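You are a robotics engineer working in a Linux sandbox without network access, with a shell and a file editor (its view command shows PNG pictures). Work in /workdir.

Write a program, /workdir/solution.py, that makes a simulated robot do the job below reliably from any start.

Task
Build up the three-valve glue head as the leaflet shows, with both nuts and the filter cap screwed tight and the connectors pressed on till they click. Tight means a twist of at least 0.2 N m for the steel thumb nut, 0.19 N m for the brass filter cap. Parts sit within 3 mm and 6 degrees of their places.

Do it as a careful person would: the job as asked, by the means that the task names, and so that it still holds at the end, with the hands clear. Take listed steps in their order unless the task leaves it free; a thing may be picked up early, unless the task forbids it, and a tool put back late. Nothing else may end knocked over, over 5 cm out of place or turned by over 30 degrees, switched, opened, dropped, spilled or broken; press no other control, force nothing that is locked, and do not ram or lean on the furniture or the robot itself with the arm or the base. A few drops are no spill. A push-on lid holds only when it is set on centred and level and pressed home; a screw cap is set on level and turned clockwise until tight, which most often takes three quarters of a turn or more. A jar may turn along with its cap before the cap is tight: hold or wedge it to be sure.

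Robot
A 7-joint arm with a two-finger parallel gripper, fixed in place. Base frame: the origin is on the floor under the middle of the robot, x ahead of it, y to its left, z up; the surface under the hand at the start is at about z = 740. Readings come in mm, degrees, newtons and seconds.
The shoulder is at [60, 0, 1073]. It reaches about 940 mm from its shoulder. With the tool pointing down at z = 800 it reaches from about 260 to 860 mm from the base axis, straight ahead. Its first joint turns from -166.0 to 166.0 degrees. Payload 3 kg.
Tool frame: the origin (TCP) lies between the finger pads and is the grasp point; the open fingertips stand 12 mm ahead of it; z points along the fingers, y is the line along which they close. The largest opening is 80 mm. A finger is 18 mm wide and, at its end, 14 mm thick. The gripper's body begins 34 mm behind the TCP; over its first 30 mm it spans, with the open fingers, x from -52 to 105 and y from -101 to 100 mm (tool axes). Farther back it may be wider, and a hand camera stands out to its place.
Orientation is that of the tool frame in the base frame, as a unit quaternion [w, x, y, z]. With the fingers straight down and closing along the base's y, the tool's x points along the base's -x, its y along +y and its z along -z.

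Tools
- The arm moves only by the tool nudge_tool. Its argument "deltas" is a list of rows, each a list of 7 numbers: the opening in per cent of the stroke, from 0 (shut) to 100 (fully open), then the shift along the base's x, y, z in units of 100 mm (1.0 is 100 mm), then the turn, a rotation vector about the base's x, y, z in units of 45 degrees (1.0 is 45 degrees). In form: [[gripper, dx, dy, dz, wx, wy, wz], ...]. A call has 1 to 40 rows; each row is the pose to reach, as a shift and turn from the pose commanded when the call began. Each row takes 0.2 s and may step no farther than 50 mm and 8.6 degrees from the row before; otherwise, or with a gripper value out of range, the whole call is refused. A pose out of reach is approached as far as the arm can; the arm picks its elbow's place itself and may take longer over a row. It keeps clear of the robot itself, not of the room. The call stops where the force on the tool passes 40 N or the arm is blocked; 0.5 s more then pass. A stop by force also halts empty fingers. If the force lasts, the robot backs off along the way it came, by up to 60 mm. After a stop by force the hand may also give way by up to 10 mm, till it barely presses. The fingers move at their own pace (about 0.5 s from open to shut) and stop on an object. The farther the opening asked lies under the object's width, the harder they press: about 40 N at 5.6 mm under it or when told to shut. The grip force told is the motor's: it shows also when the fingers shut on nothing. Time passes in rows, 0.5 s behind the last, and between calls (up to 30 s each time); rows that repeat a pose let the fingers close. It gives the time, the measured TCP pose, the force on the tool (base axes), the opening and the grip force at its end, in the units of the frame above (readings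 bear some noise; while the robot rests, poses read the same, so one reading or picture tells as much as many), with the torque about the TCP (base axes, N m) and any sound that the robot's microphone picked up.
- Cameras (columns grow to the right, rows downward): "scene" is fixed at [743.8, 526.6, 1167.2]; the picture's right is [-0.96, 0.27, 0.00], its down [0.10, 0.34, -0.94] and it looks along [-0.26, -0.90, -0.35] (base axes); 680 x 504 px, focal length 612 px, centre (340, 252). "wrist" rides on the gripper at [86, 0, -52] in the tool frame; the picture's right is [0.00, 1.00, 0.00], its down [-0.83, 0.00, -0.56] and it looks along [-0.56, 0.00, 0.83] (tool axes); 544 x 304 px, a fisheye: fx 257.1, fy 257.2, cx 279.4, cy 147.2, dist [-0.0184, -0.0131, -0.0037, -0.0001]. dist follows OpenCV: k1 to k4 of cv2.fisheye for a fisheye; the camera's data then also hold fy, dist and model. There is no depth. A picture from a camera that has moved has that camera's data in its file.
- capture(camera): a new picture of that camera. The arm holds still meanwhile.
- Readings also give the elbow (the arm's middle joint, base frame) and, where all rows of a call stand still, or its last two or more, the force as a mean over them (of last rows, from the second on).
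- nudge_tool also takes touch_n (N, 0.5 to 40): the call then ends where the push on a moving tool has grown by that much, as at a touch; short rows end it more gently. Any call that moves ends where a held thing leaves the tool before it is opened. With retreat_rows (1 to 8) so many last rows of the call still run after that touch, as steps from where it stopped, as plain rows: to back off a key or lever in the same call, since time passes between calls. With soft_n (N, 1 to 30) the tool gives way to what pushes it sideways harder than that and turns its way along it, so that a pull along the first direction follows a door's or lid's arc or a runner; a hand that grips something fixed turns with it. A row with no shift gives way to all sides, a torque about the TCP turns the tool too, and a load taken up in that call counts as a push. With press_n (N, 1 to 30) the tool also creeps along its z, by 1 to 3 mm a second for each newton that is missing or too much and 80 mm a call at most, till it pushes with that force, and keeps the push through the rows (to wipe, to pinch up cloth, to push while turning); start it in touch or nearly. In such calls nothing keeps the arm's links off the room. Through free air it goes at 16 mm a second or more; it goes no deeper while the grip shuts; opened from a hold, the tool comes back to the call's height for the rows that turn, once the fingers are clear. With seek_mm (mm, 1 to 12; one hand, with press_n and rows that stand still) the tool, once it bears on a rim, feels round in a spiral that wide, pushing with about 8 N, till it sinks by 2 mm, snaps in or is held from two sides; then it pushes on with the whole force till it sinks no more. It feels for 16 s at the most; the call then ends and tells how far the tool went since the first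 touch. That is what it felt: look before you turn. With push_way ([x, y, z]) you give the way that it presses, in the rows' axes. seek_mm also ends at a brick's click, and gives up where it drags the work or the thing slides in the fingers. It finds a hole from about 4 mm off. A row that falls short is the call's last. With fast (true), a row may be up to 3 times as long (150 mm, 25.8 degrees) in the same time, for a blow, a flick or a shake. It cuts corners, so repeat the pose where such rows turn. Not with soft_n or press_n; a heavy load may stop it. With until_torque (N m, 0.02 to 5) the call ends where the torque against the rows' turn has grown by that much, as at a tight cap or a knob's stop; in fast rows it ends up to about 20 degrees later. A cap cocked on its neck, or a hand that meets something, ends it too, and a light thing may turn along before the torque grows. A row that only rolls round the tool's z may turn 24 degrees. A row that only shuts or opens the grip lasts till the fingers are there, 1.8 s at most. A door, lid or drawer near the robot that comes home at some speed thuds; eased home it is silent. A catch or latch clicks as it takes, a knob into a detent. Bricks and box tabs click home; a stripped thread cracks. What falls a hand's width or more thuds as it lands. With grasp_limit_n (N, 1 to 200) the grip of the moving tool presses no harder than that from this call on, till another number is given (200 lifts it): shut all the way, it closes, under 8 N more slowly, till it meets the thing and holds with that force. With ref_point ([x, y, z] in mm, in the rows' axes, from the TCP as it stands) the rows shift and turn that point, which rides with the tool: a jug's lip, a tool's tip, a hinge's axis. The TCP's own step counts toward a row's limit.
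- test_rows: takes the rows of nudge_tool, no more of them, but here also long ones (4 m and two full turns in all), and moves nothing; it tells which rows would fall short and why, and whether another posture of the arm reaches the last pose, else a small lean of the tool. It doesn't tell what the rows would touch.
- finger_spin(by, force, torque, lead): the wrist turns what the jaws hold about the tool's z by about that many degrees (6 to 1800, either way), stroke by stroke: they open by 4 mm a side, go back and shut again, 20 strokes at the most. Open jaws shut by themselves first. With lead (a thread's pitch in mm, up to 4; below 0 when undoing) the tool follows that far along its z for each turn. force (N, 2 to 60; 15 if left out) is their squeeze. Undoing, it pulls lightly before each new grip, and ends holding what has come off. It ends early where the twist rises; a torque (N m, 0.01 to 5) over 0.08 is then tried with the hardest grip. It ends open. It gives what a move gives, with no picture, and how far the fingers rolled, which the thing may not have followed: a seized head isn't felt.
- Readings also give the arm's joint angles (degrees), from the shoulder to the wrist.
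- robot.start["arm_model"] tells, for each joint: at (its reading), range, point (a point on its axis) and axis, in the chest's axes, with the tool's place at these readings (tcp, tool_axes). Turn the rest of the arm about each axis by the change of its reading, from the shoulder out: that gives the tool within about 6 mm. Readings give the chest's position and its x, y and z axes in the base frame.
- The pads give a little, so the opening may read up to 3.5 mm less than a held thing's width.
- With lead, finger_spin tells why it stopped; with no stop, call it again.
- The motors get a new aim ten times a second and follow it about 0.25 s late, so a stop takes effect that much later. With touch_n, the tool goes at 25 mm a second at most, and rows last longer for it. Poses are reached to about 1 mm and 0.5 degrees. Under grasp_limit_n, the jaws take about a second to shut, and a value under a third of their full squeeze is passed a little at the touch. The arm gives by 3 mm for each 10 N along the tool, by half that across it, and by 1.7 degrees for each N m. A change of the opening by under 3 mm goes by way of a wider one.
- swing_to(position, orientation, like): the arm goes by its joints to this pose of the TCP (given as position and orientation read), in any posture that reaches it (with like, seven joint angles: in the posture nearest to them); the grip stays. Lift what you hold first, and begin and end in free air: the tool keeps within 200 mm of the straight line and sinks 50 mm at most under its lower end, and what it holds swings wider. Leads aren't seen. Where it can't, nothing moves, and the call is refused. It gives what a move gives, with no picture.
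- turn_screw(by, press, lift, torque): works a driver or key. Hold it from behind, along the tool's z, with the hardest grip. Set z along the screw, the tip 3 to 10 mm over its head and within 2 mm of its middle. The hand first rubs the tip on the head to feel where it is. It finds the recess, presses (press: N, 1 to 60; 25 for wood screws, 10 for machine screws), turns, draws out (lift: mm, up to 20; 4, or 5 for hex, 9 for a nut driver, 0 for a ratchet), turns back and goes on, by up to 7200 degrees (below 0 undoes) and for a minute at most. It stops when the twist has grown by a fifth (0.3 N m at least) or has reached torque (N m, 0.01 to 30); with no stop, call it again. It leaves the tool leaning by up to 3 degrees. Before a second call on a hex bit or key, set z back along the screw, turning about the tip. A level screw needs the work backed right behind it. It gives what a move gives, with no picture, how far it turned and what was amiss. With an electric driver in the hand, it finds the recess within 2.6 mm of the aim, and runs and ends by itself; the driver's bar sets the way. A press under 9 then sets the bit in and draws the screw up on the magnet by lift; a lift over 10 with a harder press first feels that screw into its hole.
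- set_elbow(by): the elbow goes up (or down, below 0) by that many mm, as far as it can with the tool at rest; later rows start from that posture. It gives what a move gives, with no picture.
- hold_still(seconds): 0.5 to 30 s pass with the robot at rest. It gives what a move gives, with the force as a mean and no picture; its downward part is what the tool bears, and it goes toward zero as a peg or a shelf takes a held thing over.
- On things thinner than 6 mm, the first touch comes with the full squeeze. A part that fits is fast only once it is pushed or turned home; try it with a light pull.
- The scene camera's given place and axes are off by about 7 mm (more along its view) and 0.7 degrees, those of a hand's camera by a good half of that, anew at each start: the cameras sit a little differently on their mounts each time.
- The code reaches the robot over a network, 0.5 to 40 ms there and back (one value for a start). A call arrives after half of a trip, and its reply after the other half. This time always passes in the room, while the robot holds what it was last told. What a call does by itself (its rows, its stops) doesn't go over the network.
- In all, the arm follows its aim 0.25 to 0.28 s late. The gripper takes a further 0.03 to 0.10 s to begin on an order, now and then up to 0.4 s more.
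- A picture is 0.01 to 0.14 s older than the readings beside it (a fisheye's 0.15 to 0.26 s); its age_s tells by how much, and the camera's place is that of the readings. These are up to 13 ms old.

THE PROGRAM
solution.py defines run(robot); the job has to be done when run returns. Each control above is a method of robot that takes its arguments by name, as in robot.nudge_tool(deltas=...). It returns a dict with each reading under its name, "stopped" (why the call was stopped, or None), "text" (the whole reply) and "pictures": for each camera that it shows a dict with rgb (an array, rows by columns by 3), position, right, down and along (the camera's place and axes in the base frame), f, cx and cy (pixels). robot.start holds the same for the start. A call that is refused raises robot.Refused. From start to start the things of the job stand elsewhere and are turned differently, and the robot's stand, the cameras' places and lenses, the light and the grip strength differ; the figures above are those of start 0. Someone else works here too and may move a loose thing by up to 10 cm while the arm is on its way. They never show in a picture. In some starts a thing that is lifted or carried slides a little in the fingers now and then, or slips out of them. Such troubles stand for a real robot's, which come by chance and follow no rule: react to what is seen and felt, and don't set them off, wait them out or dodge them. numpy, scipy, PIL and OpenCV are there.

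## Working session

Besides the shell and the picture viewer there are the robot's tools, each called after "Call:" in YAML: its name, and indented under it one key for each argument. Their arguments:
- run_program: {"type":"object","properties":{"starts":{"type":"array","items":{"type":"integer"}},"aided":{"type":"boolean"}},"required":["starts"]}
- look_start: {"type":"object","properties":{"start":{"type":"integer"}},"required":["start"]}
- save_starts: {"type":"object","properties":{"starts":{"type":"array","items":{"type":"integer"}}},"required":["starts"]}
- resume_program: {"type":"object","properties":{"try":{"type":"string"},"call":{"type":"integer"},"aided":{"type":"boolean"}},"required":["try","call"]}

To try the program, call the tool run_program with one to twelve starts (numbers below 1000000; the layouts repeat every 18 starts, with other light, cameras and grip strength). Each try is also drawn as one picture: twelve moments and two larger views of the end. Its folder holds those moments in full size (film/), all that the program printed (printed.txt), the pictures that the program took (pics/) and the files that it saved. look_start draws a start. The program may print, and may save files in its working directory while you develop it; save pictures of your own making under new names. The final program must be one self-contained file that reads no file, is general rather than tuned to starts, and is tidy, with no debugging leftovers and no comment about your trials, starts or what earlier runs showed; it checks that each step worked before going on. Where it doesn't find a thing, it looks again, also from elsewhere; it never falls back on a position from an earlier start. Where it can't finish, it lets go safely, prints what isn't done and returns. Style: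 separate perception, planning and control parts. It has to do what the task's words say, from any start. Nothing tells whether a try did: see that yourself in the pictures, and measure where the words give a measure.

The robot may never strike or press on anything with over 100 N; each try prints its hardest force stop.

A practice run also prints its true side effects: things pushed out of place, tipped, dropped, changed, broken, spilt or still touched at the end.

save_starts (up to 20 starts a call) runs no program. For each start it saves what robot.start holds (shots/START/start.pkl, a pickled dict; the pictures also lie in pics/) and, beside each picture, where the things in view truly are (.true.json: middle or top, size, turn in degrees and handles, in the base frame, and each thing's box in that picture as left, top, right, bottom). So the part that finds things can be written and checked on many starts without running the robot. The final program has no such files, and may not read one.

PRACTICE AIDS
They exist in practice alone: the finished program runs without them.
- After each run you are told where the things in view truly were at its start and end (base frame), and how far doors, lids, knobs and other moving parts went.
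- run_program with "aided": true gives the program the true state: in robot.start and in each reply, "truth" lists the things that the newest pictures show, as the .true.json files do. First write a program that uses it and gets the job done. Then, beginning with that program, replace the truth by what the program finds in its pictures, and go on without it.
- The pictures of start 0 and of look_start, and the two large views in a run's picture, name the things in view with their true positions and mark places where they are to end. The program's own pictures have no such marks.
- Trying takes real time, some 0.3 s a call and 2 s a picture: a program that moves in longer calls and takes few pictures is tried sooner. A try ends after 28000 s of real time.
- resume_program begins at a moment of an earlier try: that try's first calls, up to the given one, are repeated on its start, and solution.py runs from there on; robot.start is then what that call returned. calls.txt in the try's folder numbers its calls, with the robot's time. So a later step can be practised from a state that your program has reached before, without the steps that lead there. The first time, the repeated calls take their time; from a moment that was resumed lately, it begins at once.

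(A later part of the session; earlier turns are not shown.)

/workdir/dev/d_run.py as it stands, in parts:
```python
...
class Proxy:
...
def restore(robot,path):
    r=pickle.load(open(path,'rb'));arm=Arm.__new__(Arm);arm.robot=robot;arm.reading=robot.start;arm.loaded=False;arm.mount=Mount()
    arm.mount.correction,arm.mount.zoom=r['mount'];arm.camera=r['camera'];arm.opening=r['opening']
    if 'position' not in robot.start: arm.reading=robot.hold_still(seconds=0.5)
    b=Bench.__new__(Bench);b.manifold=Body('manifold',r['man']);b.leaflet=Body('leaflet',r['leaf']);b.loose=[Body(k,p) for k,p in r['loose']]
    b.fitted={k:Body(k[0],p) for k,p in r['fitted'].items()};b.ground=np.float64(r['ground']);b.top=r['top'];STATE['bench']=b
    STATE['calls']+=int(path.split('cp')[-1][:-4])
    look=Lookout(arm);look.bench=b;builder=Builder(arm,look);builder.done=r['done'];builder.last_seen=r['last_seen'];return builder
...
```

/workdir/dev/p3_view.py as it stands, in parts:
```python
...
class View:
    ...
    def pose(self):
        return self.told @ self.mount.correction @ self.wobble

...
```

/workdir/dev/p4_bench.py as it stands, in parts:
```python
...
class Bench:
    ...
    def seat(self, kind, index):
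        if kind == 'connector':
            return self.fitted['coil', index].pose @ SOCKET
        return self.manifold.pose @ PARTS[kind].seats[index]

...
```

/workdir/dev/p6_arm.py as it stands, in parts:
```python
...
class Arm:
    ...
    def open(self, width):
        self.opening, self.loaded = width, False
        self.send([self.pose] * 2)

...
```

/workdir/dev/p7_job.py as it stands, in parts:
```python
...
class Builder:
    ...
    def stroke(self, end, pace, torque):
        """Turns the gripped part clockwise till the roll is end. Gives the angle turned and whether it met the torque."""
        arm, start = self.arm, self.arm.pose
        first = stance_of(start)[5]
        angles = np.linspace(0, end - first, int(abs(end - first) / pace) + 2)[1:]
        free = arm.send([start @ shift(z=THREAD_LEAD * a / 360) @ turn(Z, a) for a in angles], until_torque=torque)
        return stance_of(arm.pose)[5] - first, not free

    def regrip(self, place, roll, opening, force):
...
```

```bash
cd /workdir/runs/020_start25; grep -n "CHECKPOINT\|TROUBLE" log.txt | head -40; grep -v "^\[.*\]    " log.txt | sed -n 17,140p | cut -c1-170
```

```text
43:[  33   70s] CHECKPOINT seal 0
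70:[  54   91s] CHECKPOINT seal 1
90:[  68  104s] CHECKPOINT seal 2
124:[  96  122s] CHECKPOINT plunger 0
149:[ 116  136s] CHECKPOINT plunger 1
171:[ 133  148s] CHECKPOINT plunger 2
200:[ 157  164s] CHECKPOINT tube 0
227:[ 178  180s] CHECKPOINT tube 1
261:[ 206  201s] CHECKPOINT tube 2
288:[ 227  218s] CHECKPOINT coil 0
339:[ 270  292s] CHECKPOINT coil 1
361:[ 286  309s] CHECKPOINT coil 2
388:[ 307  329s] CHECKPOINT bar 0
416:[ 329  355s] CHECKPOINT nut 0
601:[ 509  671s] TROUBLE nut 0 it does not get tight
602:[ 509  671s] CHECKPOINT nut 0
604:[ 510  673s] TROUBLE nut 0 the arm was stopped on its way (stopped in row 3: the force on the tool passed its limit at 40 N (the readings are from after the stop); the commanded pose is now the measured one)
605:[ 510  673s] CHECKPOINT nut 0
607:[ 511  675s] TROUBLE nut 0 the arm was stopped on its way (stopped in row 4: the held thing left the tool; the commanded pose is now the measured one)
608:[ 511  675s] CHECKPOINT nut 0
698:[ 592  914s] TROUBLE nut 0 it does not go onto its seat
699:[ 592  914s] CHECKPOINT nut 0
793:[ 677 1141s] TROUBLE nut 0 it does not go onto its seat
794:[ 677 1141s] CHECKPOINT nut 0
837:[ 714 1181s] CHECKPOINT nut 0
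925:[ 793 1392s] TROUBLE nut 0 it does not go onto its seat
926:[ 793 1392s] CHECKPOINT nut 0
1018:[ 876 1647s] TROUBLE nut 0 it does not go onto its seat
1019:[ 876 1647s] CHECKPOINT nut 0
1113:[ 961 1902s] TROUBLE nut 0 it does not go onto its seat
1114:[ 961 1902s] CHECKPOINT nut 0
1205:[1043 2141s] TROUBLE nut 0 it does not go onto its seat
[  33   41s]   candidates bar [('0.99', array([ 107., -141.,    5.]), 0), ('0.99', array([ 107., -141.,    5.]), 0), ('0.69', array([ 106., -151.,    5.]), 0), ('0.66', a
[  33   42s]   candidates cap [('0.97', array([389.,  17.,  22.]), 0), ('0.96', array([389.,  17.,  22.]), 0), ('0.83', array([390.,  16.,  22.]), 0), ('0.43', array([394
[  33   43s]   candidates tube [('0.95', array([-294.,  174.,   25.]), 0), ('0.95', array([   5., -173.,   25.]), 0), ('0.91', array([-384.,   14.,   25.]), 0), ('0.88', 
[  33   43s]   candidates seal [('0.94', array([-153., -102.,    4.]), 0), ('0.92', array([ 42., -87.,   4.]), 0), ('0.92', array([  1., 114.,   4.]), 0)]
[  33   49s]   candidates rack [('0.68', array([-244.,   -9.,   14.]), 0), ('0.66', array([-245.,  -10.,   14.]), 0), ('0.57', array([-242.,   -8.,   14.]), 0), ('0.54', 
[  33   58s]   candidates coil [('0.81', array([137., 133.,  17.]), 0), ('0.79', array([ 201., -120.,   17.]), 0), ('0.58', array([154., 141.,  17.]), 0), ('0.55', array(
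[  33   68s]   candidates connector [('0.89', array([286., 115.,  12.]), 0), ('0.88', array([227.,  53.,  12.]), 0), ('0.85', array([368.,  89.,  12.]), 0), ('0.80', arra
[  33   69s]   candidates nut [('0.70', array([ 413., -188.,    8.]), 0), ('0.59', array([427., 195.,   8.]), 0), ('0.24', array([483.,  -3.,   8.]), 0)]
[  33   69s]   candidates filter [('0.65', array([-21.,  63.,  23.]), 0)]
[  33   70s] CHECKPOINT seal 0
[  33   71s] PLAN seal at [-153. -102.    4.] tilt 0: roll  -43 lean  0 op 42 c   0 -> roll  -42 lean  0 op 34 c   0 seat
[  36   79s]   view v017 take
[  36   79s]   refit confirm<take seal share 0.79 [ 0.2  0.3 -0.  -0.  -0.  -0. ] truth-seen [ 0.7 -0.2 -0. ] tilt 0 dyaw 0
[  36   80s]   likeness 0.77
[  43   84s]   view v018 seat
[  43   84s]   refit check_hold<seat seal share 0.62 [ 0.1  0.6  0.1 -0.9  0.3 -0. ] truth-seen [ 0.5  0.2 -0.3] tilt 0 dyaw 0
[  54   91s]   view v019 check_seat<seat
[  54   91s]   refit check_seat<seat seal share 0.76 [-0.  -0.2 -0.2 -0.3 -0.2 -0. ] truth-seen [0.2 0.1 0.2] tilt 0 dyaw 0
[  54   91s] CHECKPOINT seal 1
[  54   92s] PLAN seal at [  1. 114.   4.] tilt 0: roll -130 lean  0 op 42 c   3 -> roll -118 lean  0 op 34 c  30 seat
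[  57   95s]   view v020 take
[  57   95s]   refit confirm<take seal share 0.79 [-0.1  0.1  0.   0.   0.   0. ] truth-seen [ 1.5  0.7 -0. ] tilt 0 dyaw 0
[  57   95s]   likeness 0.77
[  62  100s]   view v021 seat
[  62  100s]   refit check_hold<seat seal share 0.42 [-0.3  0.2  0.1  0.1  0.1 -0. ] truth-seen [ 1.1 -1.5 -0.1] tilt 0 dyaw -0
[  68  104s]   view v022 check_seat<seat
[  68  104s]   refit check_seat<seat seal share 0.82 [ 0.1  0.1 -0.4 -0.2  0.1  0. ] truth-seen [ 0.9 -0.8  0.4] tilt 0 dyaw 0
[  68  104s] CHECKPOINT seal 2
[  68  104s] PLAN seal at [ 42. -87.   4.] tilt 0: roll  -11 lean  0 op 42 c   3 -> roll   65 lean  0 op 34 c   2 seat
[  71  107s]   view v023 take
[  71  107s]   refit confirm<take seal share 0.77 [ 0.1  0.3 -0.  -0.   0.  -0. ] truth-seen [ 0.6 -0.3 -0. ] tilt 0 dyaw -0
[  71  107s]   likeness 0.81
[  82  114s]   view v024 seat
[  82  114s]   refit check_hold<seat seal share 0.53 [ 1.3  0.5 -0.1  0.2 -0.6  0. ] truth-seen [-0.4  0.   0.5] tilt 0 dyaw 0
[  96  122s]   view v025 check_seat<seat
[  96  122s]   refit check_seat<seat seal share 0.80 [ 0.2 -0.3  0.   0.8 -0.8 -0. ] truth-seen [ 0.3  0.3 -0. ] tilt 0 dyaw -0
[  96  122s] CHECKPOINT plunger 0
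[  96  123s] PLAN plunger at [-287.  -27.   29.] tilt 0: roll  -45 lean  0 op 28 c   0 -> roll  -47 lean  0 op 20 c   0 seat
[  99  125s]   view v026 take
[  99  125s]   refit confirm<take plunger share 0.78 [ 0.2 -0.1  0.   0.   0.   0. ] truth-seen [1.4 0.4 0.2] tilt 0 dyaw 0
[ 107  130s]   view v027 seat
[ 107  130s]   refit check_hold<seat plunger share 0.30 [-1.4  0.8  0.6  0.9  1.6  0. ] truth-seen [ 0.5  1.3 -0.7] tilt 0 dyaw 0
[ 116  136s]   view v028 check_seat<seat
[ 116  136s]   refit check_seat<seat plunger share 0.75 [-0.2 -0.1  0.8  0.6 -0.1  0. ] truth-seen [ 1.3 -0.1 -0.6] tilt 0 dyaw 0
[ 116  136s] CHECKPOINT plunger 1
[ 116  136s] PLAN plunger at [-245.  -10.   29.] tilt 0: roll  -44 lean  0 op 28 c   0 -> roll  -48 lean  0 op 20 c   0 seat
[ 119  138s]   view v029 take
[ 119  138s]   refit confirm<take plunger share 0.82 [ 0.4 -0.3  0.   0.   0.   0. ] truth-seen [ 0.7 -0.4  0.3] tilt 0 dyaw 0
[ 126  144s]   view v030 seat
[ 126  144s]   refit check_hold<seat plunger share 0.39 [-1.7  1.2  0.6  1.4  2.  -0. ] truth-seen [ 0.9  0.8 -0.6] tilt 0 dyaw -0
[ 133  148s]   view v031 check_seat<seat
[ 133  148s]   refit check_seat<seat plunger share 0.73 [ 0.  -0.1  0.1  0.4 -0.3  0. ] truth-seen [0.3 0.  0.2] tilt 0 dyaw -0
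[ 133  148s] CHECKPOINT plunger 2
[ 133  148s] PLAN plunger at [-204.    8.   29.] tilt 0: roll  -43 lean  0 op 28 c   0 -> roll  -55 lean  0 op 20 c   0 seat
[ 136  150s]   view v032 take
[ 136  150s]   refit confirm<take plunger share 0.82 [ 0.3 -0.3  0.  -0.   0.   0. ] truth-seen [ 0.8 -0.1  0.3] tilt 0 dyaw 0
[ 143  156s]   view v033 seat
[ 143  156s]   refit check_hold<seat plunger share 0.37 [-1.8  1.5  0.9  1.7  2.1 -0. ] truth-seen [ 1.1  0.9 -0.9] tilt 0 dyaw 0
[ 157  164s]   view v034 check_seat<seat
[ 157  164s]   refit check_seat<seat plunger share 0.70 [ 0.2  0.1 -0.5  0.7 -0.7  0. ] truth-seen [0.1 0.  0.7] tilt 0 dyaw -0
[ 157  164s] CHECKPOINT tube 0
[ 157  165s] PLAN tube at [-384.   14.   25.] tilt 0: roll  -43 lean  0 op 35 c   0 -> roll  -42 lean  0 op 27 c   0 seat
[ 160  166s]   view v035 take
[ 160  167s]   refit confirm<take tube share 0.76 [ 0.2  0.2  0.  -0.   0.   0. ] truth-seen [0.6 0.3 0.6] tilt 0 dyaw 0
[ 160  167s]   likeness 0.90
[ 167  173s]   view v036 seat
[ 167  173s]   refit check_hold<seat tube share 0.38 [-0.   0.1  0.1 -2.5  0.2  0. ] truth-seen [-0.1 -0.9  0.2] tilt 0 dyaw 0
[ 178  180s]   view v037 check_seat<seat
[ 178  180s]   refit check_seat<seat tube share 0.69 [0.1 0.1 0.2 0.1 0.1 0. ] truth-seen [ 1.   0.3 -0.6] tilt 0 dyaw 0
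[ 178  180s] CHECKPOINT tube 1
[ 178  181s] PLAN tube at [   5. -173.   25.] tilt 0: roll  -43 lean  0 op 35 c   5 -> roll  -43 lean  0 op 27 c   0 seat
[ 181  182s]   view v038 take
[ 181  182s]   refit confirm<take tube share 0.75 [ 0.1  0.2  0.  -0.  -0.   0. ] truth-seen [ 0.5 -0.3  0.6] tilt 0 dyaw 0
[ 181  182s]   likeness 0.90
[ 192  189s]   view v039 seat
[ 192  189s]   refit check_hold<seat tube share 0.44 [-0.1 -0.1 -0.1 -1.9  1.2  0. ] truth-seen [-0.2  0.1 -0.2] tilt 0 dyaw 0
[ 206  201s]   view v040 check_seat<seat
[ 206  201s]   refit check_seat<seat tube share 0.67 [ 0.4  0.3 -0.   0.1  0.2 -0. ] truth-seen [ 0.7  0.6 -0.4] tilt 0 dyaw -0
[ 206  201s] CHECKPOINT tube 2
[ 206  201s] PLAN tube at [-294.  174.   25.] tilt 0: roll   -5 lean 10 op 35 c  11 -> roll  -35 lean 10 op 27 c   7 seat
[ 209  203s]   view v041 take
[ 209  203s]   refit confirm<take tube share 0.67 [ 0.9  0.6  0.  -0.  -0.  -0. ] truth-seen [0.8 0.  0.6] tilt 0 dyaw -0
[ 209  203s]   likeness 0.89
[ 217  211s]   view v042 seat
[ 217  211s]   refit check_hold<seat tube share 0.47 [-0.2 -0.   0.1 -0.8  1.3  0. ] truth-seen [-0.6 -0.1  0.5] tilt 0 dyaw 0
[ 227  218s]   view v043 check_seat<seat
[ 227  218s]   refit check_seat<seat tube share 0.74 [-0.8 -0.2  0.   1.5  1.1  0. ] truth-seen [ 1.8  0.8 -0.4] tilt 0 dyaw 0
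[ 227  218s] CHECKPOINT coil 0
[ 229  219s]   view v044 view<look_for
[ 231  221s]   view v045 view<look_for
[ 233  222s]   view v046 view<look_for
[ 233  223s]   candidates coil []
[ 235  225s]   view v047 view<sweep<look_for
[ 237  226s]   view v048 view<sweep<look_for
[ 239  227s]   view v049 view<sweep<look_for
[ 241  228s]   view v050 view<sweep<look_for
[ 243  230s]   view v051 view<sweep<look_for
[ 245  231s]   view v052 view<sweep<look_for
[ 247  232s]   view v053 view<sweep<look_for
[ 249  233s]   view v054 view<sweep<look_for
[ 249  264s]   candidates coil [('0.71', array([482.,  15.,  17.]), 0), ('0.50', array([483.,  15.,  17.]), 90), ('0.49', array([476.,  26.,  30.]), 90), ('0.47', array([
[ 249  265s] PLAN coil at [ 201. -120.   17.] tilt 0: roll  -72 lean  0 op 50 c   3 -> roll  -72 lean  0 op 42 c   0 seat
[ 252  274s]   view v055 take
[ 252  274s]   refit confirm<take coil share 0.70 [-0.5  0.2  0.  -0.   0.  -0.4] truth-seen [ 0.8  0.3 -0. ] tilt 0 dyaw 1
[ 252  274s]   likeness 0.64
[ 258  281s]   view v056 seat
[ 258  281s]   refit check_hold<seat coil share 0.41 [-1.  -0.  -0.2 -0.   0.8 -0. ] truth-seen [-0.3 -0.3  0. ] tilt 0 dyaw 0
[ 270  292s]   view v057 check_seat<seat
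[ 270  292s]   refit check_seat<seat coil share 0.79 [ 0.3 -0.7  0.8  0.2  0.5 -0.1] truth-seen [ 0.7  0.5 -0.8] tilt 0 dyaw 0
[ 270  292s] CHECKPOINT coil 1
[ 270  292s] PLAN coil at [137. 133.  17.] tilt 0: roll   15 lean  0 op 50 c   2 -> roll  -78 lean  0 op 42 c   3 seat
[ 273  294s]   view v058 take
[ 273  294s]   refit confirm<take coil share 0.67 [-0.6 -0.3 -0.   0.  -0.   0.1] truth-seen [ 0.5  0.4 -0. ] tilt 0 dyaw 0
[ 273  295s]   likeness 0.69
[ 278  301s]   view v059 seat
[ 278  301s]   refit check_hold<seat coil share 0.40 [-1.3 -0.  -0.4 -0.   1.  -0. ] truth-seen [-0.5 -0.1 -0.3] tilt 0 dyaw 0
[ 286  309s]   view v060 check_seat<seat
[ 286  309s]   refit check_seat<seat coil share 0.70 [-0.3 -0.9  0.5  0.4 -0.2 -0.6] truth-seen [ 0.9 -0.4 -0.5] tilt 0 dyaw 1
[ 286  309s] CHECKPOINT coil 2
[ 286  309s] PLAN coil at [482.  15.  17.] tilt 0: roll -157 lean  0 op 50 c   3 -> roll  -85 lean  0 op 42 c   2 seat
[ 289  312s]   view v061 take
[ 289  312s]   refit confirm<take coil share 0.57 [-0.1 -0.8  0.  -0.  -0.   0.2] truth-seen [ 1.2 -0.  -0.1] tilt 0 dyaw -1
[ 289  312s]   likeness 0.61
[ 295  319s]   view v062 seat
```

```bash
cd /workdir/runs/020_start25; sed -n 43,69p log.txt | cut -c1-200; echo ...; sed -n 388,480p log.txt | cut -c1-190 | grep -v "regrip<screw.*n2 \|open<regrip"
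```

```text
[  33   70s] CHECKPOINT seal 0
[  33   71s] PLAN seal at [-153. -102.    4.] tilt 0: roll  -43 lean  0 op 42 c   0 -> roll  -42 lean  0 op 34 c   0 seat
[  34   78s]    follow<travel<take           n24 p[-152.7 -100.9   62.5] q7 -34 F[-0.  0. -0.] Tz 0.02 w 10.5 t 84  
[  35   79s]    open<take                    n2  p[-152.7 -100.9   62.6] q7 -34 F[ 0. -0.  0.] Tz 0.02 w 41.6 t 85  
[  36   79s]   view v017 take
[  36   79s]   refit confirm<take seal share 0.79 [ 0.2  0.3 -0.  -0.  -0.  -0. ] truth-seen [ 0.7 -0.2 -0. ] tilt 0 dyaw 0
[  36   80s]   likeness 0.77
[  37   80s]    approach<take                n6  p[-153.8 -101.9   18.9] q7 -31 F[ 0. -0.  1.] Tz 0.03 w 41.6 t 88 {'touch_n': 8} 
[  38   81s]    move<approach<take           n3  p[-154.  -102.1   12.6] q7 -31 F[1. 1. 0.] Tz -0.01 w 41.6 t 89 {'touch_n': 8} 
[  39   81s]    move<settle<approach<take    n2  p[-152.5 -102.1   12.7] q7 -31 F[-1.  0. -0.] Tz -0.05 w 41.6 t 90  
[  40   81s]    move<settle<approach<take    n2  p[-153.  -101.6   12.5] q7 -31 F[ 0. -0.  0.] Tz -0.01 w 41.6 t 91  
[  41   82s]    squeeze<take                 n2  p[-153.6 -102.2   12.6] q7 -31 F[-0.  0. -0.] Tz -0.02 w 25.1 t 92 {'grasp_limit_n': 35.0} 
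[  42   84s]    follow<travel<seat           n16 p[-65.5   1.3  96.8] q7 -36 F[ 0.  0. -0.] Tz 0.03 w 25.1 t 96  
[  43   84s]   view v018 seat
[  43   84s]   refit check_hold<seat seal share 0.62 [ 0.1  0.6  0.1 -0.9  0.3 -0. ] truth-seen [ 0.5  0.2 -0.3] tilt 0 dyaw 0
[  44   85s]    move<insert<seat             n4  p[-64.9  -0.1  81.9] q7 -36 F[-0. -0. -0.] Tz -0.02 w 25.1 t 97 {'touch_n': 8} 
[  45   86s]    move<settle<insert<seat      n2  p[-65.1  -0.2  82.7] q7 -35 F[-0. -0. -0.] Tz 0.04 w 25.1 t 98  
[  46   86s]    move<insert<seat             n5  p[-64.9   0.3  68.6] q7 -35 F[-1. -0.  4.] Tz 0.05 w 25.1 t 100 {'touch_n': 8} 
[  47   87s]    unload<let_go<seat           n3  p[-65.    0.4  68.6] q7 -35 F[-1. -1.  4.] Tz 0.00 w 25.1 t 101  
[  48   88s]    move<unload<let_go<seat      n1  p[-64.7   0.1  68.6] q7 -36 F[2. 1. 1.] Tz 0.05 w 25.1 t 102  
[  49   88s]    unload<let_go<seat           n3  p[-64.6  -0.   68.6] q7 -36 F[-0.  0.  3.] Tz 0.02 w 25.1 t 103  
[  50   89s]    move<unload<let_go<seat      n1  p[-64.6  -0.   68.6] q7 -36 F[-1.  0.  0.] Tz 0.00 w 25.1 t 104  
[  51   89s]    unload<let_go<seat           n3  p[-64.6  -0.   68.6] q7 -36 F[-0.  0.  0.] Tz 0.01 w 25.1 t 105  
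[  52   90s]    open<let_go<seat             n2  p[-64.6  -0.   68.6] q7 -36 F[0. 0. 0.] Tz 0.03 w 34.2 t 106  
[  53   90s]    move<rise<let_go<seat        n5  p[-64.4  -0.8 117.7] q7 -37 F[-0.  0.  0.] Tz -0.02 w 34.2 t 108  
[  54   91s]   view v019 check_seat<seat
[  54   91s]   refit check_seat<seat seal share 0.76 [-0.  -0.2 -0.2 -0.3 -0.2 -0. ] truth-seen [0.2 0.1 0.2] tilt 0 dyaw 0
...
[ 307  329s] CHECKPOINT bar 0
[ 307  329s] PLAN bar at [ 107. -141.    5.] tilt 0: roll   10 lean  0 op 40 c   7 -> roll  -78 lean  0 op 32 c   3 seat
[ 308  331s]    follow<travel<take           n17 p[ 106.1 -142.    63.8] q7 -27 F[ 0.  0. -0.] Tz 0.00 w 41.9 t 492  
[ 309  331s]    open<take                    n2  p[ 106.1 -142.    63.8] q7 -27 F[-0. -0. -0.] Tz 0.00 w 39.6 t 494  
[ 310  332s]   view v064 take
[ 310  332s]   refit confirm<take bar share 0.90 [-0.8 -0.2  0.   0.  -0.  -0.1] truth-seen [0.5 0.5 0.1] tilt 0 dyaw -0
[ 310  332s]   likeness 0.83
[ 311  333s]    approach<take                n6  p[ 108.2 -140.5   18.4] q7 -38 F[-1.  0. -0.] Tz -0.02 w 39.6 t 497 {'touch_n': 8} 
[ 312  333s]    move<approach<take           n3  p[ 107.  -140.2   14.1] q7 -38 F[0. 0. 0.] Tz 0.00 w 39.6 t 498 {'touch_n': 8} 
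[ 313  334s]    move<settle<approach<take    n2  p[ 107.6 -139.6   14.3] q7 -38 F[-0. -0. -1.] Tz -0.02 w 39.6 t 499  
[ 314  334s]    move<settle<approach<take    n2  p[ 107.7 -141.3   13.2] q7 -40 F[ 1.  0. -0.] Tz -0.01 w 39.6 t 500  
[ 315  334s]    move<settle<approach<take    n2  p[ 106.8 -140.3   13.2] q7 -39 F[-0. -1. -0.] Tz 0.05 w 39.6 t 501  
[ 316  335s]    move<settle<approach<take    n2  p[ 107.7 -139.5   13.2] q7 -39 F[-0. -0.  0.] Tz -0.01 w 39.6 t 502  
[ 317  335s]    move<settle<approach<take    n2  p[ 108.4 -140.6   14.1] q7 -40 F[-0.  1. -0.] Tz 0.00 w 39.6 t 503  
[ 318  335s]    move<settle<approach<take    n2  p[ 107.  -140.5   13.3] q7 -38 F[ 0. -0.  1.] Tz -0.02 w 39.6 t 504  
[ 319  336s]    squeeze<take                 n2  p[ 107.  -140.4   13.2] q7 -38 F[ 0. -0.  0.] Tz 0.02 w 24.0 t 505 {'grasp_limit_n': 35.0} 
[ 320  341s]    follow<travel<seat           n22 p[  2.    0.4 154. ] q7 -94 F[ 0.  0. -1.] Tz 0.02 w 24.0 t 510  
[ 321  342s]   view v065 seat
[ 321  342s]   refit check_hold<seat bar share 0.62 [-0.3 -0.2  0.6 -0.1  0.3 -0.3] truth-seen [ 0.8 -0.2 -0.3] tilt 0 dyaw -0
[ 322  343s]    move<insert<seat             n4  p[ -0.9  -0.6 142.3] q7 -95 F[ 0.  1. -0.] Tz 0.03 w 24.0 t 511 {'touch_n': 8} 
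[ 323  344s]    move<settle<insert<seat      n2  p[ -0.3   0.1 140.9] q7 -95 F[ 0. -0. -0.] Tz -0.01 w 24.0 t 512  
[ 324  346s]    move<insert<seat             n7  p[ -1.2   0.4 126.9] q7 -96 F[-1. -1.  1.] Tz 0.01 w 24.0 t 514 {'touch_n': 8} stopped in row 6: the force on the tool changed by as much as 
[ 325  351s]    insert<seat                  n2  p[  0.8   0.5 116.8] q7 -98 F[-1. -0.  6.] Tz -0.01 w 24.0 t 518 {'press_n': 10, 'seek_mm': 4, 'push_way': [0, 0, -1]} the tool went since th
[ 326  353s]    unload<let_go<seat           n3  p[  0.7   0.6 116.8] q7 -98 F[-0.  0.  0.] Tz 0.00 w 24.0 t 519  
[ 327  354s]    open<let_go<seat             n2  p[  0.7   0.6 116.9] q7 -98 F[ 0. -0.  0.] Tz 0.02 w 32.0 t 520  
[ 328  354s]    move<rise<let_go<seat        n5  p[  0.3   1.3 166.9] q7 -93 F[ 0. -0. -0.] Tz 0.00 w 32.0 t 522  
[ 329  355s]   view v066 check_seat<seat
[ 329  355s]   refit check_seat<seat bar share 0.78 [-0.  -0.4 -0.8  0.1  0.3  0.3] truth-seen [1.4 0.1 0.9] tilt 0 dyaw -0
[ 329  355s] CHECKPOINT nut 0
[ 329  355s] PLAN nut at [ 413. -188.    8.] tilt 0: roll  -46 lean  0 op 42 c   2 -> roll -160 lean  0 op 34 c   0 seat
[ 330  356s]    follow<travel<take           n16 p[ 414.3 -188.    67.5] q7 -83 F[-0.  0.  0.] Tz -0.01 w 32.0 t 526  
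[ 331  357s]    open<take                    n2  p[ 414.3 -187.9   67.5] q7 -83 F[-0. -0.  0.] Tz 0.03 w 42.1 t 527  
[ 332  358s]   view v067 take
[ 332  358s]   refit confirm<take nut share 0.68 [ 0.3 -0.1  0.   0.  -0.   0. ] 
[ 332  358s]   likeness 0.57
[ 333  359s]    approach<take                n6  p[ 412.3 -187.6   23.3] q7 -89 F[0. 0. 0.] Tz 0.00 w 42.1 t 530 {'touch_n': 8} 
[ 334  359s]    move<approach<take           n3  p[ 412.8 -188.6   17. ] q7 -90 F[0. 0. 1.] Tz 0.03 w 42.1 t 531 {'touch_n': 8} 
[ 335  359s]    move<settle<approach<take    n2  p[ 412.2 -187.8   17.1] q7 -89 F[-1.  1. -0.] Tz -0.02 w 42.1 t 532  
[ 336  360s]    move<settle<approach<take    n2  p[ 412.9 -188.6   17.1] q7 -90 F[-0. -0.  0.] Tz 0.04 w 42.1 t 533  
[ 337  360s]    move<settle<approach<take    n2  p[ 413.8 -187.9   17.1] q7 -89 F[1. 0. 1.] Tz 0.00 w 42.1 t 534  
[ 338  360s]    move<settle<approach<take    n2  p[ 412.9 -187.2   17.3] q7 -89 F[-0. -0. -0.] Tz -0.01 w 42.1 t 535  
[ 339  361s]    move<settle<approach<take    n2  p[ 412.3 -187.9   18.4] q7 -90 F[-0. -0. -0.] Tz 0.01 w 42.1 t 536  
[ 340  361s]    move<settle<approach<take    n2  p[ 413.1 -187.2   17.3] q7 -89 F[0. 0. 1.] Tz 0.02 w 42.1 t 537  
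[ 341  361s]    squeeze<take                 n2  p[ 413.1 -187.2   17.2] q7 -89 F[-0. -0.  0.] Tz -0.01 w 25.5 t 538 {'grasp_limit_n': 35.0} 
[ 342  366s]    follow<travel<seat           n27 p[ -9.3 -10.4 154.2] q7 -162 F[ 0.  1. -1.] Tz 0.01 w 25.5 t 544  
[ 343  367s]    follow<travel<seat           n3  p[-31.2  -1.4 158.3] q7 -167 F[ 0. -0. -0.] Tz -0.03 w 25.5 t 545  
[ 344  368s]   view v068 seat
[ 344  368s]   refit check_hold<seat nut share 0.51 [ 0.5  0.1  1.4  0.1 -0.6 -0. ] 
[ 345  369s]    move<insert<seat             n4  p[-33.9  -0.2 144.9] q7 -168 F[-0.  1. -0.] Tz 0.00 w 25.5 t 546 {'touch_n': 8} 
[ 346  370s]    move<settle<insert<seat      n2  p[-33.2  -0.4 144.2] q7 -167 F[ 0.  1. -1.] Tz 0.04 w 25.5 t 547  
[ 347  370s]    move<settle<insert<seat      n2  p[-32.3   0.1 143.6] q7 -168 F[-1. -0.  0.] Tz 0.02 w 25.5 t 548  
[ 348  371s]    move<insert<seat             n3  p[-32.8   0.7 138.3] q7 -168 F[ 0. -1.  0.] Tz -0.03 w 25.5 t 550 {'touch_n': 8} stopped in row 3: the force on the tool changed by as much a
[ 349  372s]    unload<screw<seat            n3  p[-32.8   0.7 138.3] q7 -168 F[ 2.  1. -1.] Tz -0.03 w 25.5 t 551  
[ 350  373s]    move<unload<screw<seat       n1  p[-32.8   0.7 138.3] q7 -168 F[ 2.  0. -1.] Tz 0.00 w 25.5 t 552  
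[ 351  373s]    unload<screw<seat            n3  p[-32.8   0.7 138.3] q7 -168 F[ 3.  1. -1.] Tz -0.03 w 25.5 t 553  
[ 352  374s]    move<unload<screw<seat       n1  p[-32.8   0.7 138.3] q7 -168 F[ 3.  3. -0.] Tz -0.02 w 25.5 t 554  
[ 353  374s]    unload<screw<seat            n3  p[-32.8   0.7 138.3] q7 -168 F[ 2.  2. -0.] Tz -0.01 w 25.5 t 555  
[ 354  375s]    move<unload<screw<seat       n1  p[-32.8   0.7 138.3] q7 -168 F[-1. -1.  4.] Tz -0.02 w 25.5 t 555  
[ 355  376s]    unload<screw<seat            n3  p[-32.8   0.7 138.3] q7 -168 F[-1. -0.  5.] Tz -0.02 w 25.5 t 556  
[ 356  376s]    move<unload<screw<seat       n1  p[-32.8   0.7 138.3] q7 -168 F[-1.  0.  5.] Tz 0.00 w 25.5 t 557  
[ 357  378s]    stroke<screw<seat            n8  p[-33.    0.9 137.4] q7 -22 F[-1.  0.  6.] Tz 0.03 w 25.5 t 559 {'until_torque': 0.14} 
[ 358  380s]    stroke<screw<seat            n4  p[-32.9   0.8 136.9] q7 49 F[-1.  0.  4.] Tz 0.04 w 25.5 t 561 {'until_torque': 0.14} 
[ 360  381s]    regrip<screw<seat            n8  p[-32.2   0.5 136.1] q7 -101 F[ 0. -0.  0.] Tz -0.02 w 33.6 t 564  
[ 361  381s]    regrip<screw<seat            n4  p[-32.3   0.7 135.9] q7 -177 F[ 1.  0. -0.] Tz -0.01 w 33.6 t 566  
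[ 364  383s]    unload<regrip<screw<seat     n3  p[-32.6  -0.8 136.6] q7 -177 F[-0.  0.  0.] Tz 0.01 w 26.4 t 569  
[ 365  385s]    stroke<screw<seat            n8  p[-33.    1.2 136.4] q7 -36 F[2. 1. 0.] Tz -0.04 w 25.6 t 571 {'until_torque': 0.14} 
[ 366  386s]    stroke<screw<seat            n5  p[-32.7   1.1 136.2] q7 49 F[5. 0. 1.] Tz -0.06 w 25.6 t 573 {'until_torque': 0.14} 
[ 368  388s]    regrip<screw<seat            n8  p[-32.6  -0.  136.3] q7 -100 F[ 1. -1.  0.] Tz -0.04 w 33.9 t 576  
[ 369  388s]    regrip<screw<seat            n4  p[-32.8   0.2 134.7] q7 -179 F[ 0. -1. -0.] Tz -0.01 w 33.9 t 577  
[ 372  390s]    unload<regrip<screw<seat     n3  p[-32.7  -0.7 136.9] q7 -178 F[-0.  0.  0.] Tz 0.02 w 26.3 t 581  
[ 373  391s]    stroke<screw<seat            n8  p[-32.9   1.  136.8] q7 -37 F[6. 1. 1.] Tz -0.03 w 25.8 t 583 {'until_torque': 0.14} 
[ 374  393s]    stroke<screw<seat            n5  p[-32.8   0.8 136.5] q7 49 F[6. 2. 0.] Tz -0.03 w 25.8 t 584 {'until_torque': 0.14} 
[ 376  394s]    regrip<screw<seat            n8  p[-32.3  -0.5 136.5] q7 -102 F[ 1. -0. -1.] Tz 0.00 w 33.8 t 588  
[ 377  395s]    regrip<screw<seat            n4  p[-32.8  -0.6 136.1] q7 -179 F[-1.  0.  1.] Tz -0.02 w 33.8 t 590  
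[ 380  397s]    unload<regrip<screw<seat     n3  p[-32.7  -0.2 134.9] q7 -178 F[-2.  2.  0.] Tz 0.01 w 26.2 t 593  
[ 381  397s]    move<unload<regrip<screw<sea n1  p[-32.7  -0.2 134.9] q7 -178 F[0. 1. 1.] Tz -0.03 w 26.2 t 594  
[ 382  398s]    unload<regrip<screw<seat     n3  p[-32.7  -0.2 134.9] q7 -178 F[-0.  0. -0.] Tz 0.00 w 26.2 t 595  
[ 383  400s]    stroke<screw<seat            n8  p[-32.5   0.2 134.6] q7 -36 F[4. 1. 1.] Tz -0.08 w 25.7 t 597 {'until_torque': 0.14} 
[ 384  401s]    stroke<screw<seat            n5  p[-33.7   0.7 134.4] q7 50 F[ 3.  2. -0.] Tz -0.01 w 25.7 t 598 {'until_torque': 0.14} 
[ 386  403s]    regrip<screw<seat            n8  p[-32.9  -0.7 134.4] q7 -100 F[ 1. -1. -1.] Tz -0.03 w 33.6 t 602  
[ 387  403s]    regrip<screw<seat            n4  p[-34.3  -0.2 134.9] q7 -178 F[ 1.  1. -0.] Tz 0.02 w 33.6 t 604  
```

```bash
cd /workdir/runs/020_start25; sed -n 480,607p log.txt | grep "stroke\|TROUBLE\|squeeze" | cut -c1-200
```

```text
[ 391  405s]    squeeze<regrip<screw<seat    n2  p[-32.6  -0.3 133.8] q7 -178 F[-0. -1. -0.] Tz 0.02 w 26.2 t 608 {'grasp_limit_n': 20} 
[ 393  407s]    stroke<screw<seat            n8  p[-32.7   0.7 133.7] q7 -37 F[2. 2. 0.] Tz 0.00 w 25.6 t 611 {'until_torque': 0.14} 
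[ 394  409s]    stroke<screw<seat            n5  p[-33.1   0.8 133.7] q7 49 F[6. 1. 1.] Tz 0.00 w 25.6 t 612 {'until_torque': 0.14} 
[ 399  412s]    squeeze<regrip<screw<seat    n2  p[-32.7  -0.  133.6] q7 -177 F[1. 1. 0.] Tz -0.01 w 26.3 t 620 {'grasp_limit_n': 20} 
[ 403  416s]    stroke<screw<seat            n8  p[-32.5   0.3 132.9] q7 -36 F[1. 1. 2.] Tz 0.00 w 25.7 t 625 {'until_torque': 0.14} 
[ 404  418s]    stroke<screw<seat            n5  p[-33.6   0.5 132.4] q7 50 F[3. 2. 3.] Tz 0.01 w 25.7 t 626 {'until_torque': 0.14} 
[ 409  421s]    squeeze<regrip<screw<seat    n2  p[-32.8  -0.6 132. ] q7 -177 F[0. 0. 0.] Tz -0.02 w 26.4 t 634 {'grasp_limit_n': 20} 
[ 411  425s]    stroke<screw<seat            n8  p[-32.4   0.5 131.9] q7 -36 F[ 2. -2.  0.] Tz 0.01 w 25.9 t 637 {'until_torque': 0.14} 
[ 412  427s]    stroke<screw<seat            n5  p[-33.3   0.6 131.6] q7 50 F[3. 1. 1.] Tz 0.02 w 25.9 t 639 {'until_torque': 0.14} 
[ 417  430s]    squeeze<regrip<screw<seat    n2  p[-32.6  -0.5 131. ] q7 -177 F[-1.  1. -0.] Tz 0.02 w 26.3 t 646 {'grasp_limit_n': 20} 
[ 423  437s]    stroke<screw<seat            n8  p[-33.3   1.7 131.3] q7 -35 F[8. 2. 0.] Tz 0.03 w 25.6 t 653 {'until_torque': 0.14} 
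[ 424  439s]    stroke<screw<seat            n5  p[-32.4   1.2 131. ] q7 50 F[ 9. -1.  1.] Tz 0.07 w 25.6 t 654 {'until_torque': 0.14} 
[ 429  443s]    squeeze<regrip<screw<seat    n2  p[-32.8  -0.4 130.8] q7 -177 F[-1.  1.  0.] Tz -0.02 w 26.4 t 662 {'grasp_limit_n': 20} 
[ 435  450s]    stroke<screw<seat            n8  p[-32.8   0.9 130.5] q7 -36 F[3. 1. 1.] Tz 0.03 w 25.9 t 669 {'until_torque': 0.14} 
[ 436  453s]    stroke<screw<seat            n5  p[-33.2   0.9 130.2] q7 50 F[4. 3. 0.] Tz 0.07 w 25.9 t 670 {'until_torque': 0.14} 
[ 441  458s]    squeeze<regrip<screw<seat    n2  p[-32.9  -0.5 129.3] q7 -177 F[1. 2. 0.] Tz -0.06 w 26.5 t 678 {'grasp_limit_n': 20} 
[ 445  468s]    stroke<screw<seat            n8  p[-33.7  -0.  130.2] q7 -132 F[-1.  1.  0.] Tz 0.04 w 25.6 t 683 {'until_torque': 0.14} stopped in row 4: the torque grew by the amount asked; the comm
[ 450  472s]    squeeze<regrip<screw<seat    n2  p[-32.8   0.2 129.6] q7 -177 F[ 0.  1. -0.] Tz -0.02 w 26.4 t 689 {'grasp_limit_n': 200} 
[ 452  494s]    stroke<screw<seat            n35 p[-32.    1.3 130. ] q7 -112 F[ 4.  2. -0.] Tz 0.04 w 26.0 t 701 {'until_torque': 0.33} 
[ 456  498s]    squeeze<regrip<screw<seat    n2  p[-32.9   0.1 129.6] q7 -176 F[ 0.  1. -0.] Tz 0.11 w 26.2 t 705 {'grasp_limit_n': 200} 
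[ 462  525s]    stroke<screw<seat            n35 p[-33.5   0.7 129.3] q7 -112 F[3. 2. 2.] Tz 0.02 w 26.3 t 720 {'until_torque': 0.33} 
[ 471  531s]    squeeze<regrip<screw<seat    n2  p[-32.4  -0.5 129.3] q7 -177 F[0. 2. 0.] Tz 0.06 w 26.4 t 730 {'grasp_limit_n': 200} 
[ 480  561s]    stroke<screw<seat            n35 p[-33.2   0.8 129.1] q7 -112 F[2. 2. 1.] Tz 0.07 w 26.1 t 746 {'until_torque': 0.33} 
[ 483  565s]    squeeze<regrip<screw<seat    n2  p[-32.7   0.3 129.3] q7 -176 F[ 0. -0. -0.] Tz 0.05 w 26.1 t 750 {'grasp_limit_n': 200} 
[ 485  582s]    stroke<screw<seat            n35 p[-33.    0.7 129.2] q7 -112 F[4. 2. 0.] Tz 0.08 w 26.1 t 759 {'until_torque': 0.33} 
[ 490  587s]    squeeze<regrip<screw<seat    n2  p[-32.9  -0.  129.9] q7 -177 F[0. 0. 0.] Tz 0.00 w 26.2 t 765 {'grasp_limit_n': 200} 
[ 492  606s]    stroke<screw<seat            n35 p[-34.    0.6 129.9] q7 -112 F[ 4.  1. -1.] Tz 0.12 w 26.4 t 776 {'until_torque': 0.33} 
[ 495  609s]    squeeze<regrip<screw<seat    n2  p[-32.8  -0.3 129.3] q7 -176 F[-0. -0. -0.] Tz 0.04 w 25.9 t 779 {'grasp_limit_n': 200} 
[ 497  626s]    stroke<screw<seat            n35 p[-33.6   0.4 129.3] q7 -112 F[ 4.  2. -0.] Tz 0.08 w 26.2 t 789 {'until_torque': 0.33} 
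[ 502  631s]    squeeze<regrip<screw<seat    n2  p[-32.6  -0.6 129.5] q7 -177 F[ 0. -0.  0.] Tz 0.06 w 25.9 t 795 {'grasp_limit_n': 200} 
[ 504  647s]    stroke<screw<seat            n35 p[-33.4   0.6 130.8] q7 -112 F[4. 3. 1.] Tz 0.11 w 26.0 t 805 {'until_torque': 0.33} 
[ 507  651s]    squeeze<regrip<screw<seat    n2  p[-32.8   0.2 129.3] q7 -176 F[-0.  0. -0.] Tz 0.10 w 25.9 t 809 {'grasp_limit_n': 200} 
[ 509  671s]    stroke<screw<seat            n36 p[-33.1   0.7 129.7] q7 -111 F[ 2. -3. -1.] Tz 0.10 w 26.6 t 821 {'until_torque': 0.33} 
[ 509  671s] TROUBLE nut 0 it does not get tight
[ 510  673s] TROUBLE nut 0 the arm was stopped on its way (stopped in row 3: the force on the tool passed its limit at 40 N (the readings are from after the stop); the commanded pose is now the measur
[ 511  675s] TROUBLE nut 0 the arm was stopped on its way (stopped in row 4: the held thing left the tool; the commanded pose is now the measured one)
```

```bash
cd /workdir; cat > solution.py <<'E'
exec(open('/workdir/dev/d_run.py').read())
def run(robot):
    robot=Proxy(robot);B=restore(robot,'/workdir/runs/020_start25/cp329.pkl');arm=B.arm
    place=arm.pose[:3,3].copy();place[:2]=B.bench.seat('nut',0)[:2,3];place[2]=740+131
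    def nut():
        T=[t for t in robot.capture(camera='scene')['truth'] if 'nut' in t['name'] and t['centre'][2]>800]
        return (T[0]['yaw'],T[0]['centre'][2]) if T else None
    print(nut())
    for pace,tq,span in ((2,.2,30),(4,.2,40),(4,.25,40),(4,.3,40),(8,.3,60),(8,.35,60),(8,.4,60),(16,.4,80),(4,.3,40),(2,.2,30),(2,.25,30)):
        B.regrip(place,-120,34,200)
        a,met=B.stroke(-120+span,pace,tq)
        print('pace',pace,'limit',tq,'turned %.1f'%a,met,'Tz',arm.reading['torque'][2],'grip',arm.reading['finger_force'],'nut',nut(),arm.heard)
    arm.open(34)
E
```

```text
(no output)
```

Call:
resume_program:
  try: "020_start25"
  call: 445
  aided: true

```text
start 25: the program ran to its end; ended at 826 s after 136 calls; force stops 1, the hardest at 40 N; side effects: none; picture: runs/021_start25/film.png
truly, at the start (base frame, mm): small blue seal middle [503.0, 70.0, 744.0], turned 107.0 degrees; plunger needle middle [563.0, 399.0, 769.0], turned -67.0 degrees; core tube middle [765.0, 407.0, 766.0], turned -110.0 degrees; black valve coil middle [470.0, -88.0, 757.0], turned -121.0 degrees; small blue seal middle [704.0, 112.0, 744.0], turned -47.0 degrees; plunger needle middle [580.0, 357.0, 769.0], turned -67.0 degrees; core tube middle [417.0, 107.0, 766.0], turned -2.0 degrees; black valve coil middle [605.0, -371.0, 757.0], turned -57.0 degrees; small blue seal middle [488.0, 265.0, 744.0], turned 15.0 degrees; plunger needle middle [598.0, 316.0, 769.0], turned -67.0 degrees; core tube middle [604.0, 496.0, 766.0], turned 147.0 degrees; black valve coil middle [723.0, -25.0, 757.0], turned 162.0 degrees; red clamp bar middle [449.0, 5.0, 745.0], turned -10.0 degrees; short filter screen middle [653.0, 134.0, 763.0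], turned -171.0 degrees; grey connector middle [644.0, -115.0, 752.0], turned -91.0 degrees; grey connector middle [679.0, -256.0, 752.0], turned 133.0 degrees
truly, at the end (base frame, mm): small blue seal middle [590.0, 47.0, 800.0], turned 35.0 degrees; core tube middle [590.0, 47.0, 829.0], turned -92.0 degrees; black valve coil middle [576.0, 177.0, 827.0], turned -90.0 degrees; small blue seal middle [590.0, 111.0, 800.0], turned -59.0 degrees; core tube middle [589.0, 112.0, 829.0], turned -7.0 degrees; black valve coil middle [577.0, 46.0, 827.0], turned -92.0 degrees; small blue seal middle [589.0, 177.0, 800.0], turned 0.0 degrees; core tube middle [589.0, 177.0, 829.0], turned 121.0 degrees; black valve coil middle [576.0, 112.0, 827.0], turned -90.0 degrees; red clamp bar middle [589.0, 111.0, 849.0], turned 90.0 degrees; short filter screen middle [653.0, 134.0, 763.0], turned -171.0 degrees; grey connector middle [644.0, -115.0, 752.0], turned -91.0 degrees; grey connector middle [679.0, -256.0, 752.0], turned 133.0 degrees; grey connector middle [705.0, -174.0, 752.0], turned 113.0 degrees; steel thumb nut middle [786.0, -315.0, 747.0], turned -85.0 degrees; steel thumb nut middle [590.0, 145.0, 861.0], turned 88.0 degrees
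None
pace 2 limit 0.2 turned 15.4 True Tz -0.06 grip 23.1 nut None 
pace 4 limit 0.2 turned 15.8 True Tz -0.1 grip 23.2 nut None 
pace 4 limit 0.25 turned 19.8 True Tz -0.13 grip 22.8 nut None 
pace 4 limit 0.3 turned 39.4 False Tz 0.13 grip 23.4 nut None 
pace 8 limit 0.3 turned 59.5 False Tz 0.25 grip 23.3 nut None 
pace 8 limit 0.35 turned 60.2 False Tz 0.15 grip 22.3 nut None 
pace 8 limit 0.4 turned 59.8 False Tz 0.01 grip 22.7 nut None 
pace 16 limit 0.4 turned 80.1 False Tz -0.02 grip 23.2 nut None 
pace 4 limit 0.3 turned 39.6 False Tz 0.17 grip 23.5 nut None 
pace 2 limit 0.2 turned 2.9 True Tz -0.15 grip 23.3 nut None 
pace 2 limit 0.25 turned 3.3 True Tz -0.03 grip 22.9 nut None
```

```bash
cd /workdir; cat > solution.py <<'E'
exec(open('/workdir/dev/d_run.py').read())
def run(robot):
    robot=Proxy(robot);B=restore(robot,'/workdir/runs/020_start25/cp329.pkl');arm=B.arm
    place=arm.pose[:3,3].copy();place[:2]=B.bench.seat('nut',0)[:2,3];place[2]=740+131
    def nut():
        T=[t for t in robot.capture(camera='wrist')['truth'] if 'nut' in t['name'] and t['centre'][2]>800]
        return (T[0]['yaw'],T[0]['centre'][2]) if T else None
    B.regrip(place,-60,34,200)
    print(nut())
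    for pace,tq,span in ((2,.1,30),(2,.14,30),(2,.18,30),(2,.2,30),(2,.22,30),(2,.24,30),(2,.26,30),(2,.3,30),(1,.3,20),(8,.4,60),(20,.5,120)):
        B.regrip(place,-60,34,200);t0=arm.reading['torque'][2]
        a,met=B.stroke(-60+span,pace,tq)
        print('pace',pace,'limit',tq,'turned %.1f'%a,met,'Tz',t0,arm.reading['torque'][2],'grip',arm.reading['finger_force'],'nut',nut(),arm.heard)
    for tq in (.22,.26,.3):
        arm.reading=robot.finger_spin(by=40,force=60,torque=tq,lead=1.5);print(arm.reading['text'].split('truth')[0][-260:].replace('\n',' / '),nut())
    arm.open(34)
E
```

```text
(no output)
```

Call:
resume_program:
  try: "020_start25"
  call: 445
  aided: true

```text
start 25: the program ran to its end; ended at 868 s after 147 calls; force stops 0; side effects: none; picture: runs/022_start25/film.png
truly, at the start (base frame, mm): small blue seal middle [503.0, 70.0, 744.0], turned 107.0 degrees; plunger needle middle [563.0, 399.0, 769.0], turned -67.0 degrees; core tube middle [765.0, 407.0, 766.0], turned -110.0 degrees; black valve coil middle [470.0, -88.0, 757.0], turned -121.0 degrees; small blue seal middle [704.0, 112.0, 744.0], turned -47.0 degrees; plunger needle middle [580.0, 357.0, 769.0], turned -67.0 degrees; core tube middle [417.0, 107.0, 766.0], turned -2.0 degrees; black valve coil middle [605.0, -371.0, 757.0], turned -57.0 degrees; small blue seal middle [488.0, 265.0, 744.0], turned 15.0 degrees; plunger needle middle [598.0, 316.0, 769.0], turned -67.0 degrees; core tube middle [604.0, 496.0, 766.0], turned 147.0 degrees; black valve coil middle [723.0, -25.0, 757.0], turned 162.0 degrees; red clamp bar middle [449.0, 5.0, 745.0], turned -10.0 degrees; short filter screen middle [653.0, 134.0, 763.0], turned -171.0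 degrees; grey connector middle [644.0, -115.0, 752.0], turned -91.0 degrees; grey connector middle [679.0, -256.0, 752.0], turned 133.0 degrees
truly, at the end (base frame, mm): small blue seal middle [590.0, 47.0, 800.0], turned 35.0 degrees; core tube middle [590.0, 47.0, 829.0], turned -92.0 degrees; black valve coil middle [576.0, 177.0, 827.0], turned -90.0 degrees; small blue seal middle [590.0, 111.0, 800.0], turned -59.0 degrees; black valve coil middle [576.0, 46.0, 827.0], turned -92.0 degrees; small blue seal middle [589.0, 177.0, 800.0], turned 0.0 degrees; core tube middle [589.0, 177.0, 829.0], turned 121.0 degrees; black valve coil middle [576.0, 112.0, 827.0], turned -90.0 degrees; red clamp bar middle [589.0, 111.0, 849.0], turned 90.0 degrees; short filter screen middle [653.0, 134.0, 763.0], turned -171.0 degrees; grey connector middle [644.0, -115.0, 752.0], turned -91.0 degrees; grey connector middle [679.0, -256.0, 752.0], turned 133.0 degrees; grey connector middle [705.0, -174.0, 752.0], turned 113.0 degrees; steel thumb nut middle [786.0, -315.0, 747.0], turned -85.0 degrees; steel thumb nut middle [590.0, 145.0, 861.0], turned 87.0 degrees; brass filter cap middle [607.0, -277.0, 761.0], turned -74.0 degrees
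(122.0, 861.0)
pace 2 limit 0.1 turned 11.2 True Tz 0.0 -0.03 grip 23.3 nut (110.0, 861.0) 
pace 2 limit 0.14 turned 10.0 True Tz -0.02 -0.07 grip 22.8 nut (110.0, 861.0) 
pace 2 limit 0.18 turned 9.9 True Tz -0.05 -0.14 grip 23.3 nut (110.0, 861.0) 
pace 2 limit 0.2 turned 10.8 True Tz -0.01 -0.12 grip 23.1 nut (110.0, 861.0) 
pace 2 limit 0.22 turned 17.3 True Tz -0.04 -0.08 grip 23.0 nut (104.0, 861.0) 
pace 2 limit 0.24 turned 18.2 True Tz 0.06 -0.05 grip 22.9 nut (104.0, 861.0) 
pace 2 limit 0.26 turned 19.7 True Tz -0.05 -0.07 grip 23.2 nut (102.0, 861.0) 
pace 2 limit 0.3 turned 29.5 False Tz 0.09 0.23 grip 22.9 nut (98.0, 861.0) 
pace 1 limit 0.3 turned 20.5 False Tz -0.01 -0.03 grip 22.6 nut (98.0, 861.0) 
pace 8 limit 0.4 turned 59.7 False Tz 0.05 0.17 grip 22.7 nut (94.0, 861.0) 
pace 20 limit 0.5 turned 121.2 False Tz 0.06 -0.12 grip 22.9 nut (87.0, 861.0) 
] / elbow: [199.3, 150.0, 1328.1] / chest position: [-0.0, 0.2, 1073.1] / chest axes: [[1.0, 0.0, 0.0], [0.0, 1.0, 0.0], [0.0, 0.0, 1.0]] / stops so far: 1, the hardest at 40 N / fingers rolled: 1.0 / strokes: 2 / stopped: the twist at the wrist rose to the torque asked for (87.0, 861.0)
.1 / joint angles: [62.6, 26.6, -46.7, 126.1, 30.6, 39.0, 84.9] / elbow: [201.2, 142.3, 1331.5] / chest position: [-0.0, 0.2, 1073.1] / chest axes: [[1.0, 0.0, 0.0], [0.0, 1.0, 0.0], [0.0, 0.0, 1.0]] / stops so far: 1, the hardest at 40 N / fingers rolled: 40.0 / strokes: 1 (87.0, 861.0)
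.1 / joint angles: [57.1, 24.2, -41.3, 126.5, 25.5, 37.5, 67.0] / elbow: [203.8, 123.8, 1334.3] / chest position: [-0.0, 0.2, 1073.1] / chest axes: [[1.0, 0.0, 0.0], [0.0, 1.0, 0.0], [0.0, 0.0, 1.0]] / stops so far: 1, the hardest at 40 N / fingers rolled: 40.0 / strokes: 2 (87.0, 861.0)
```

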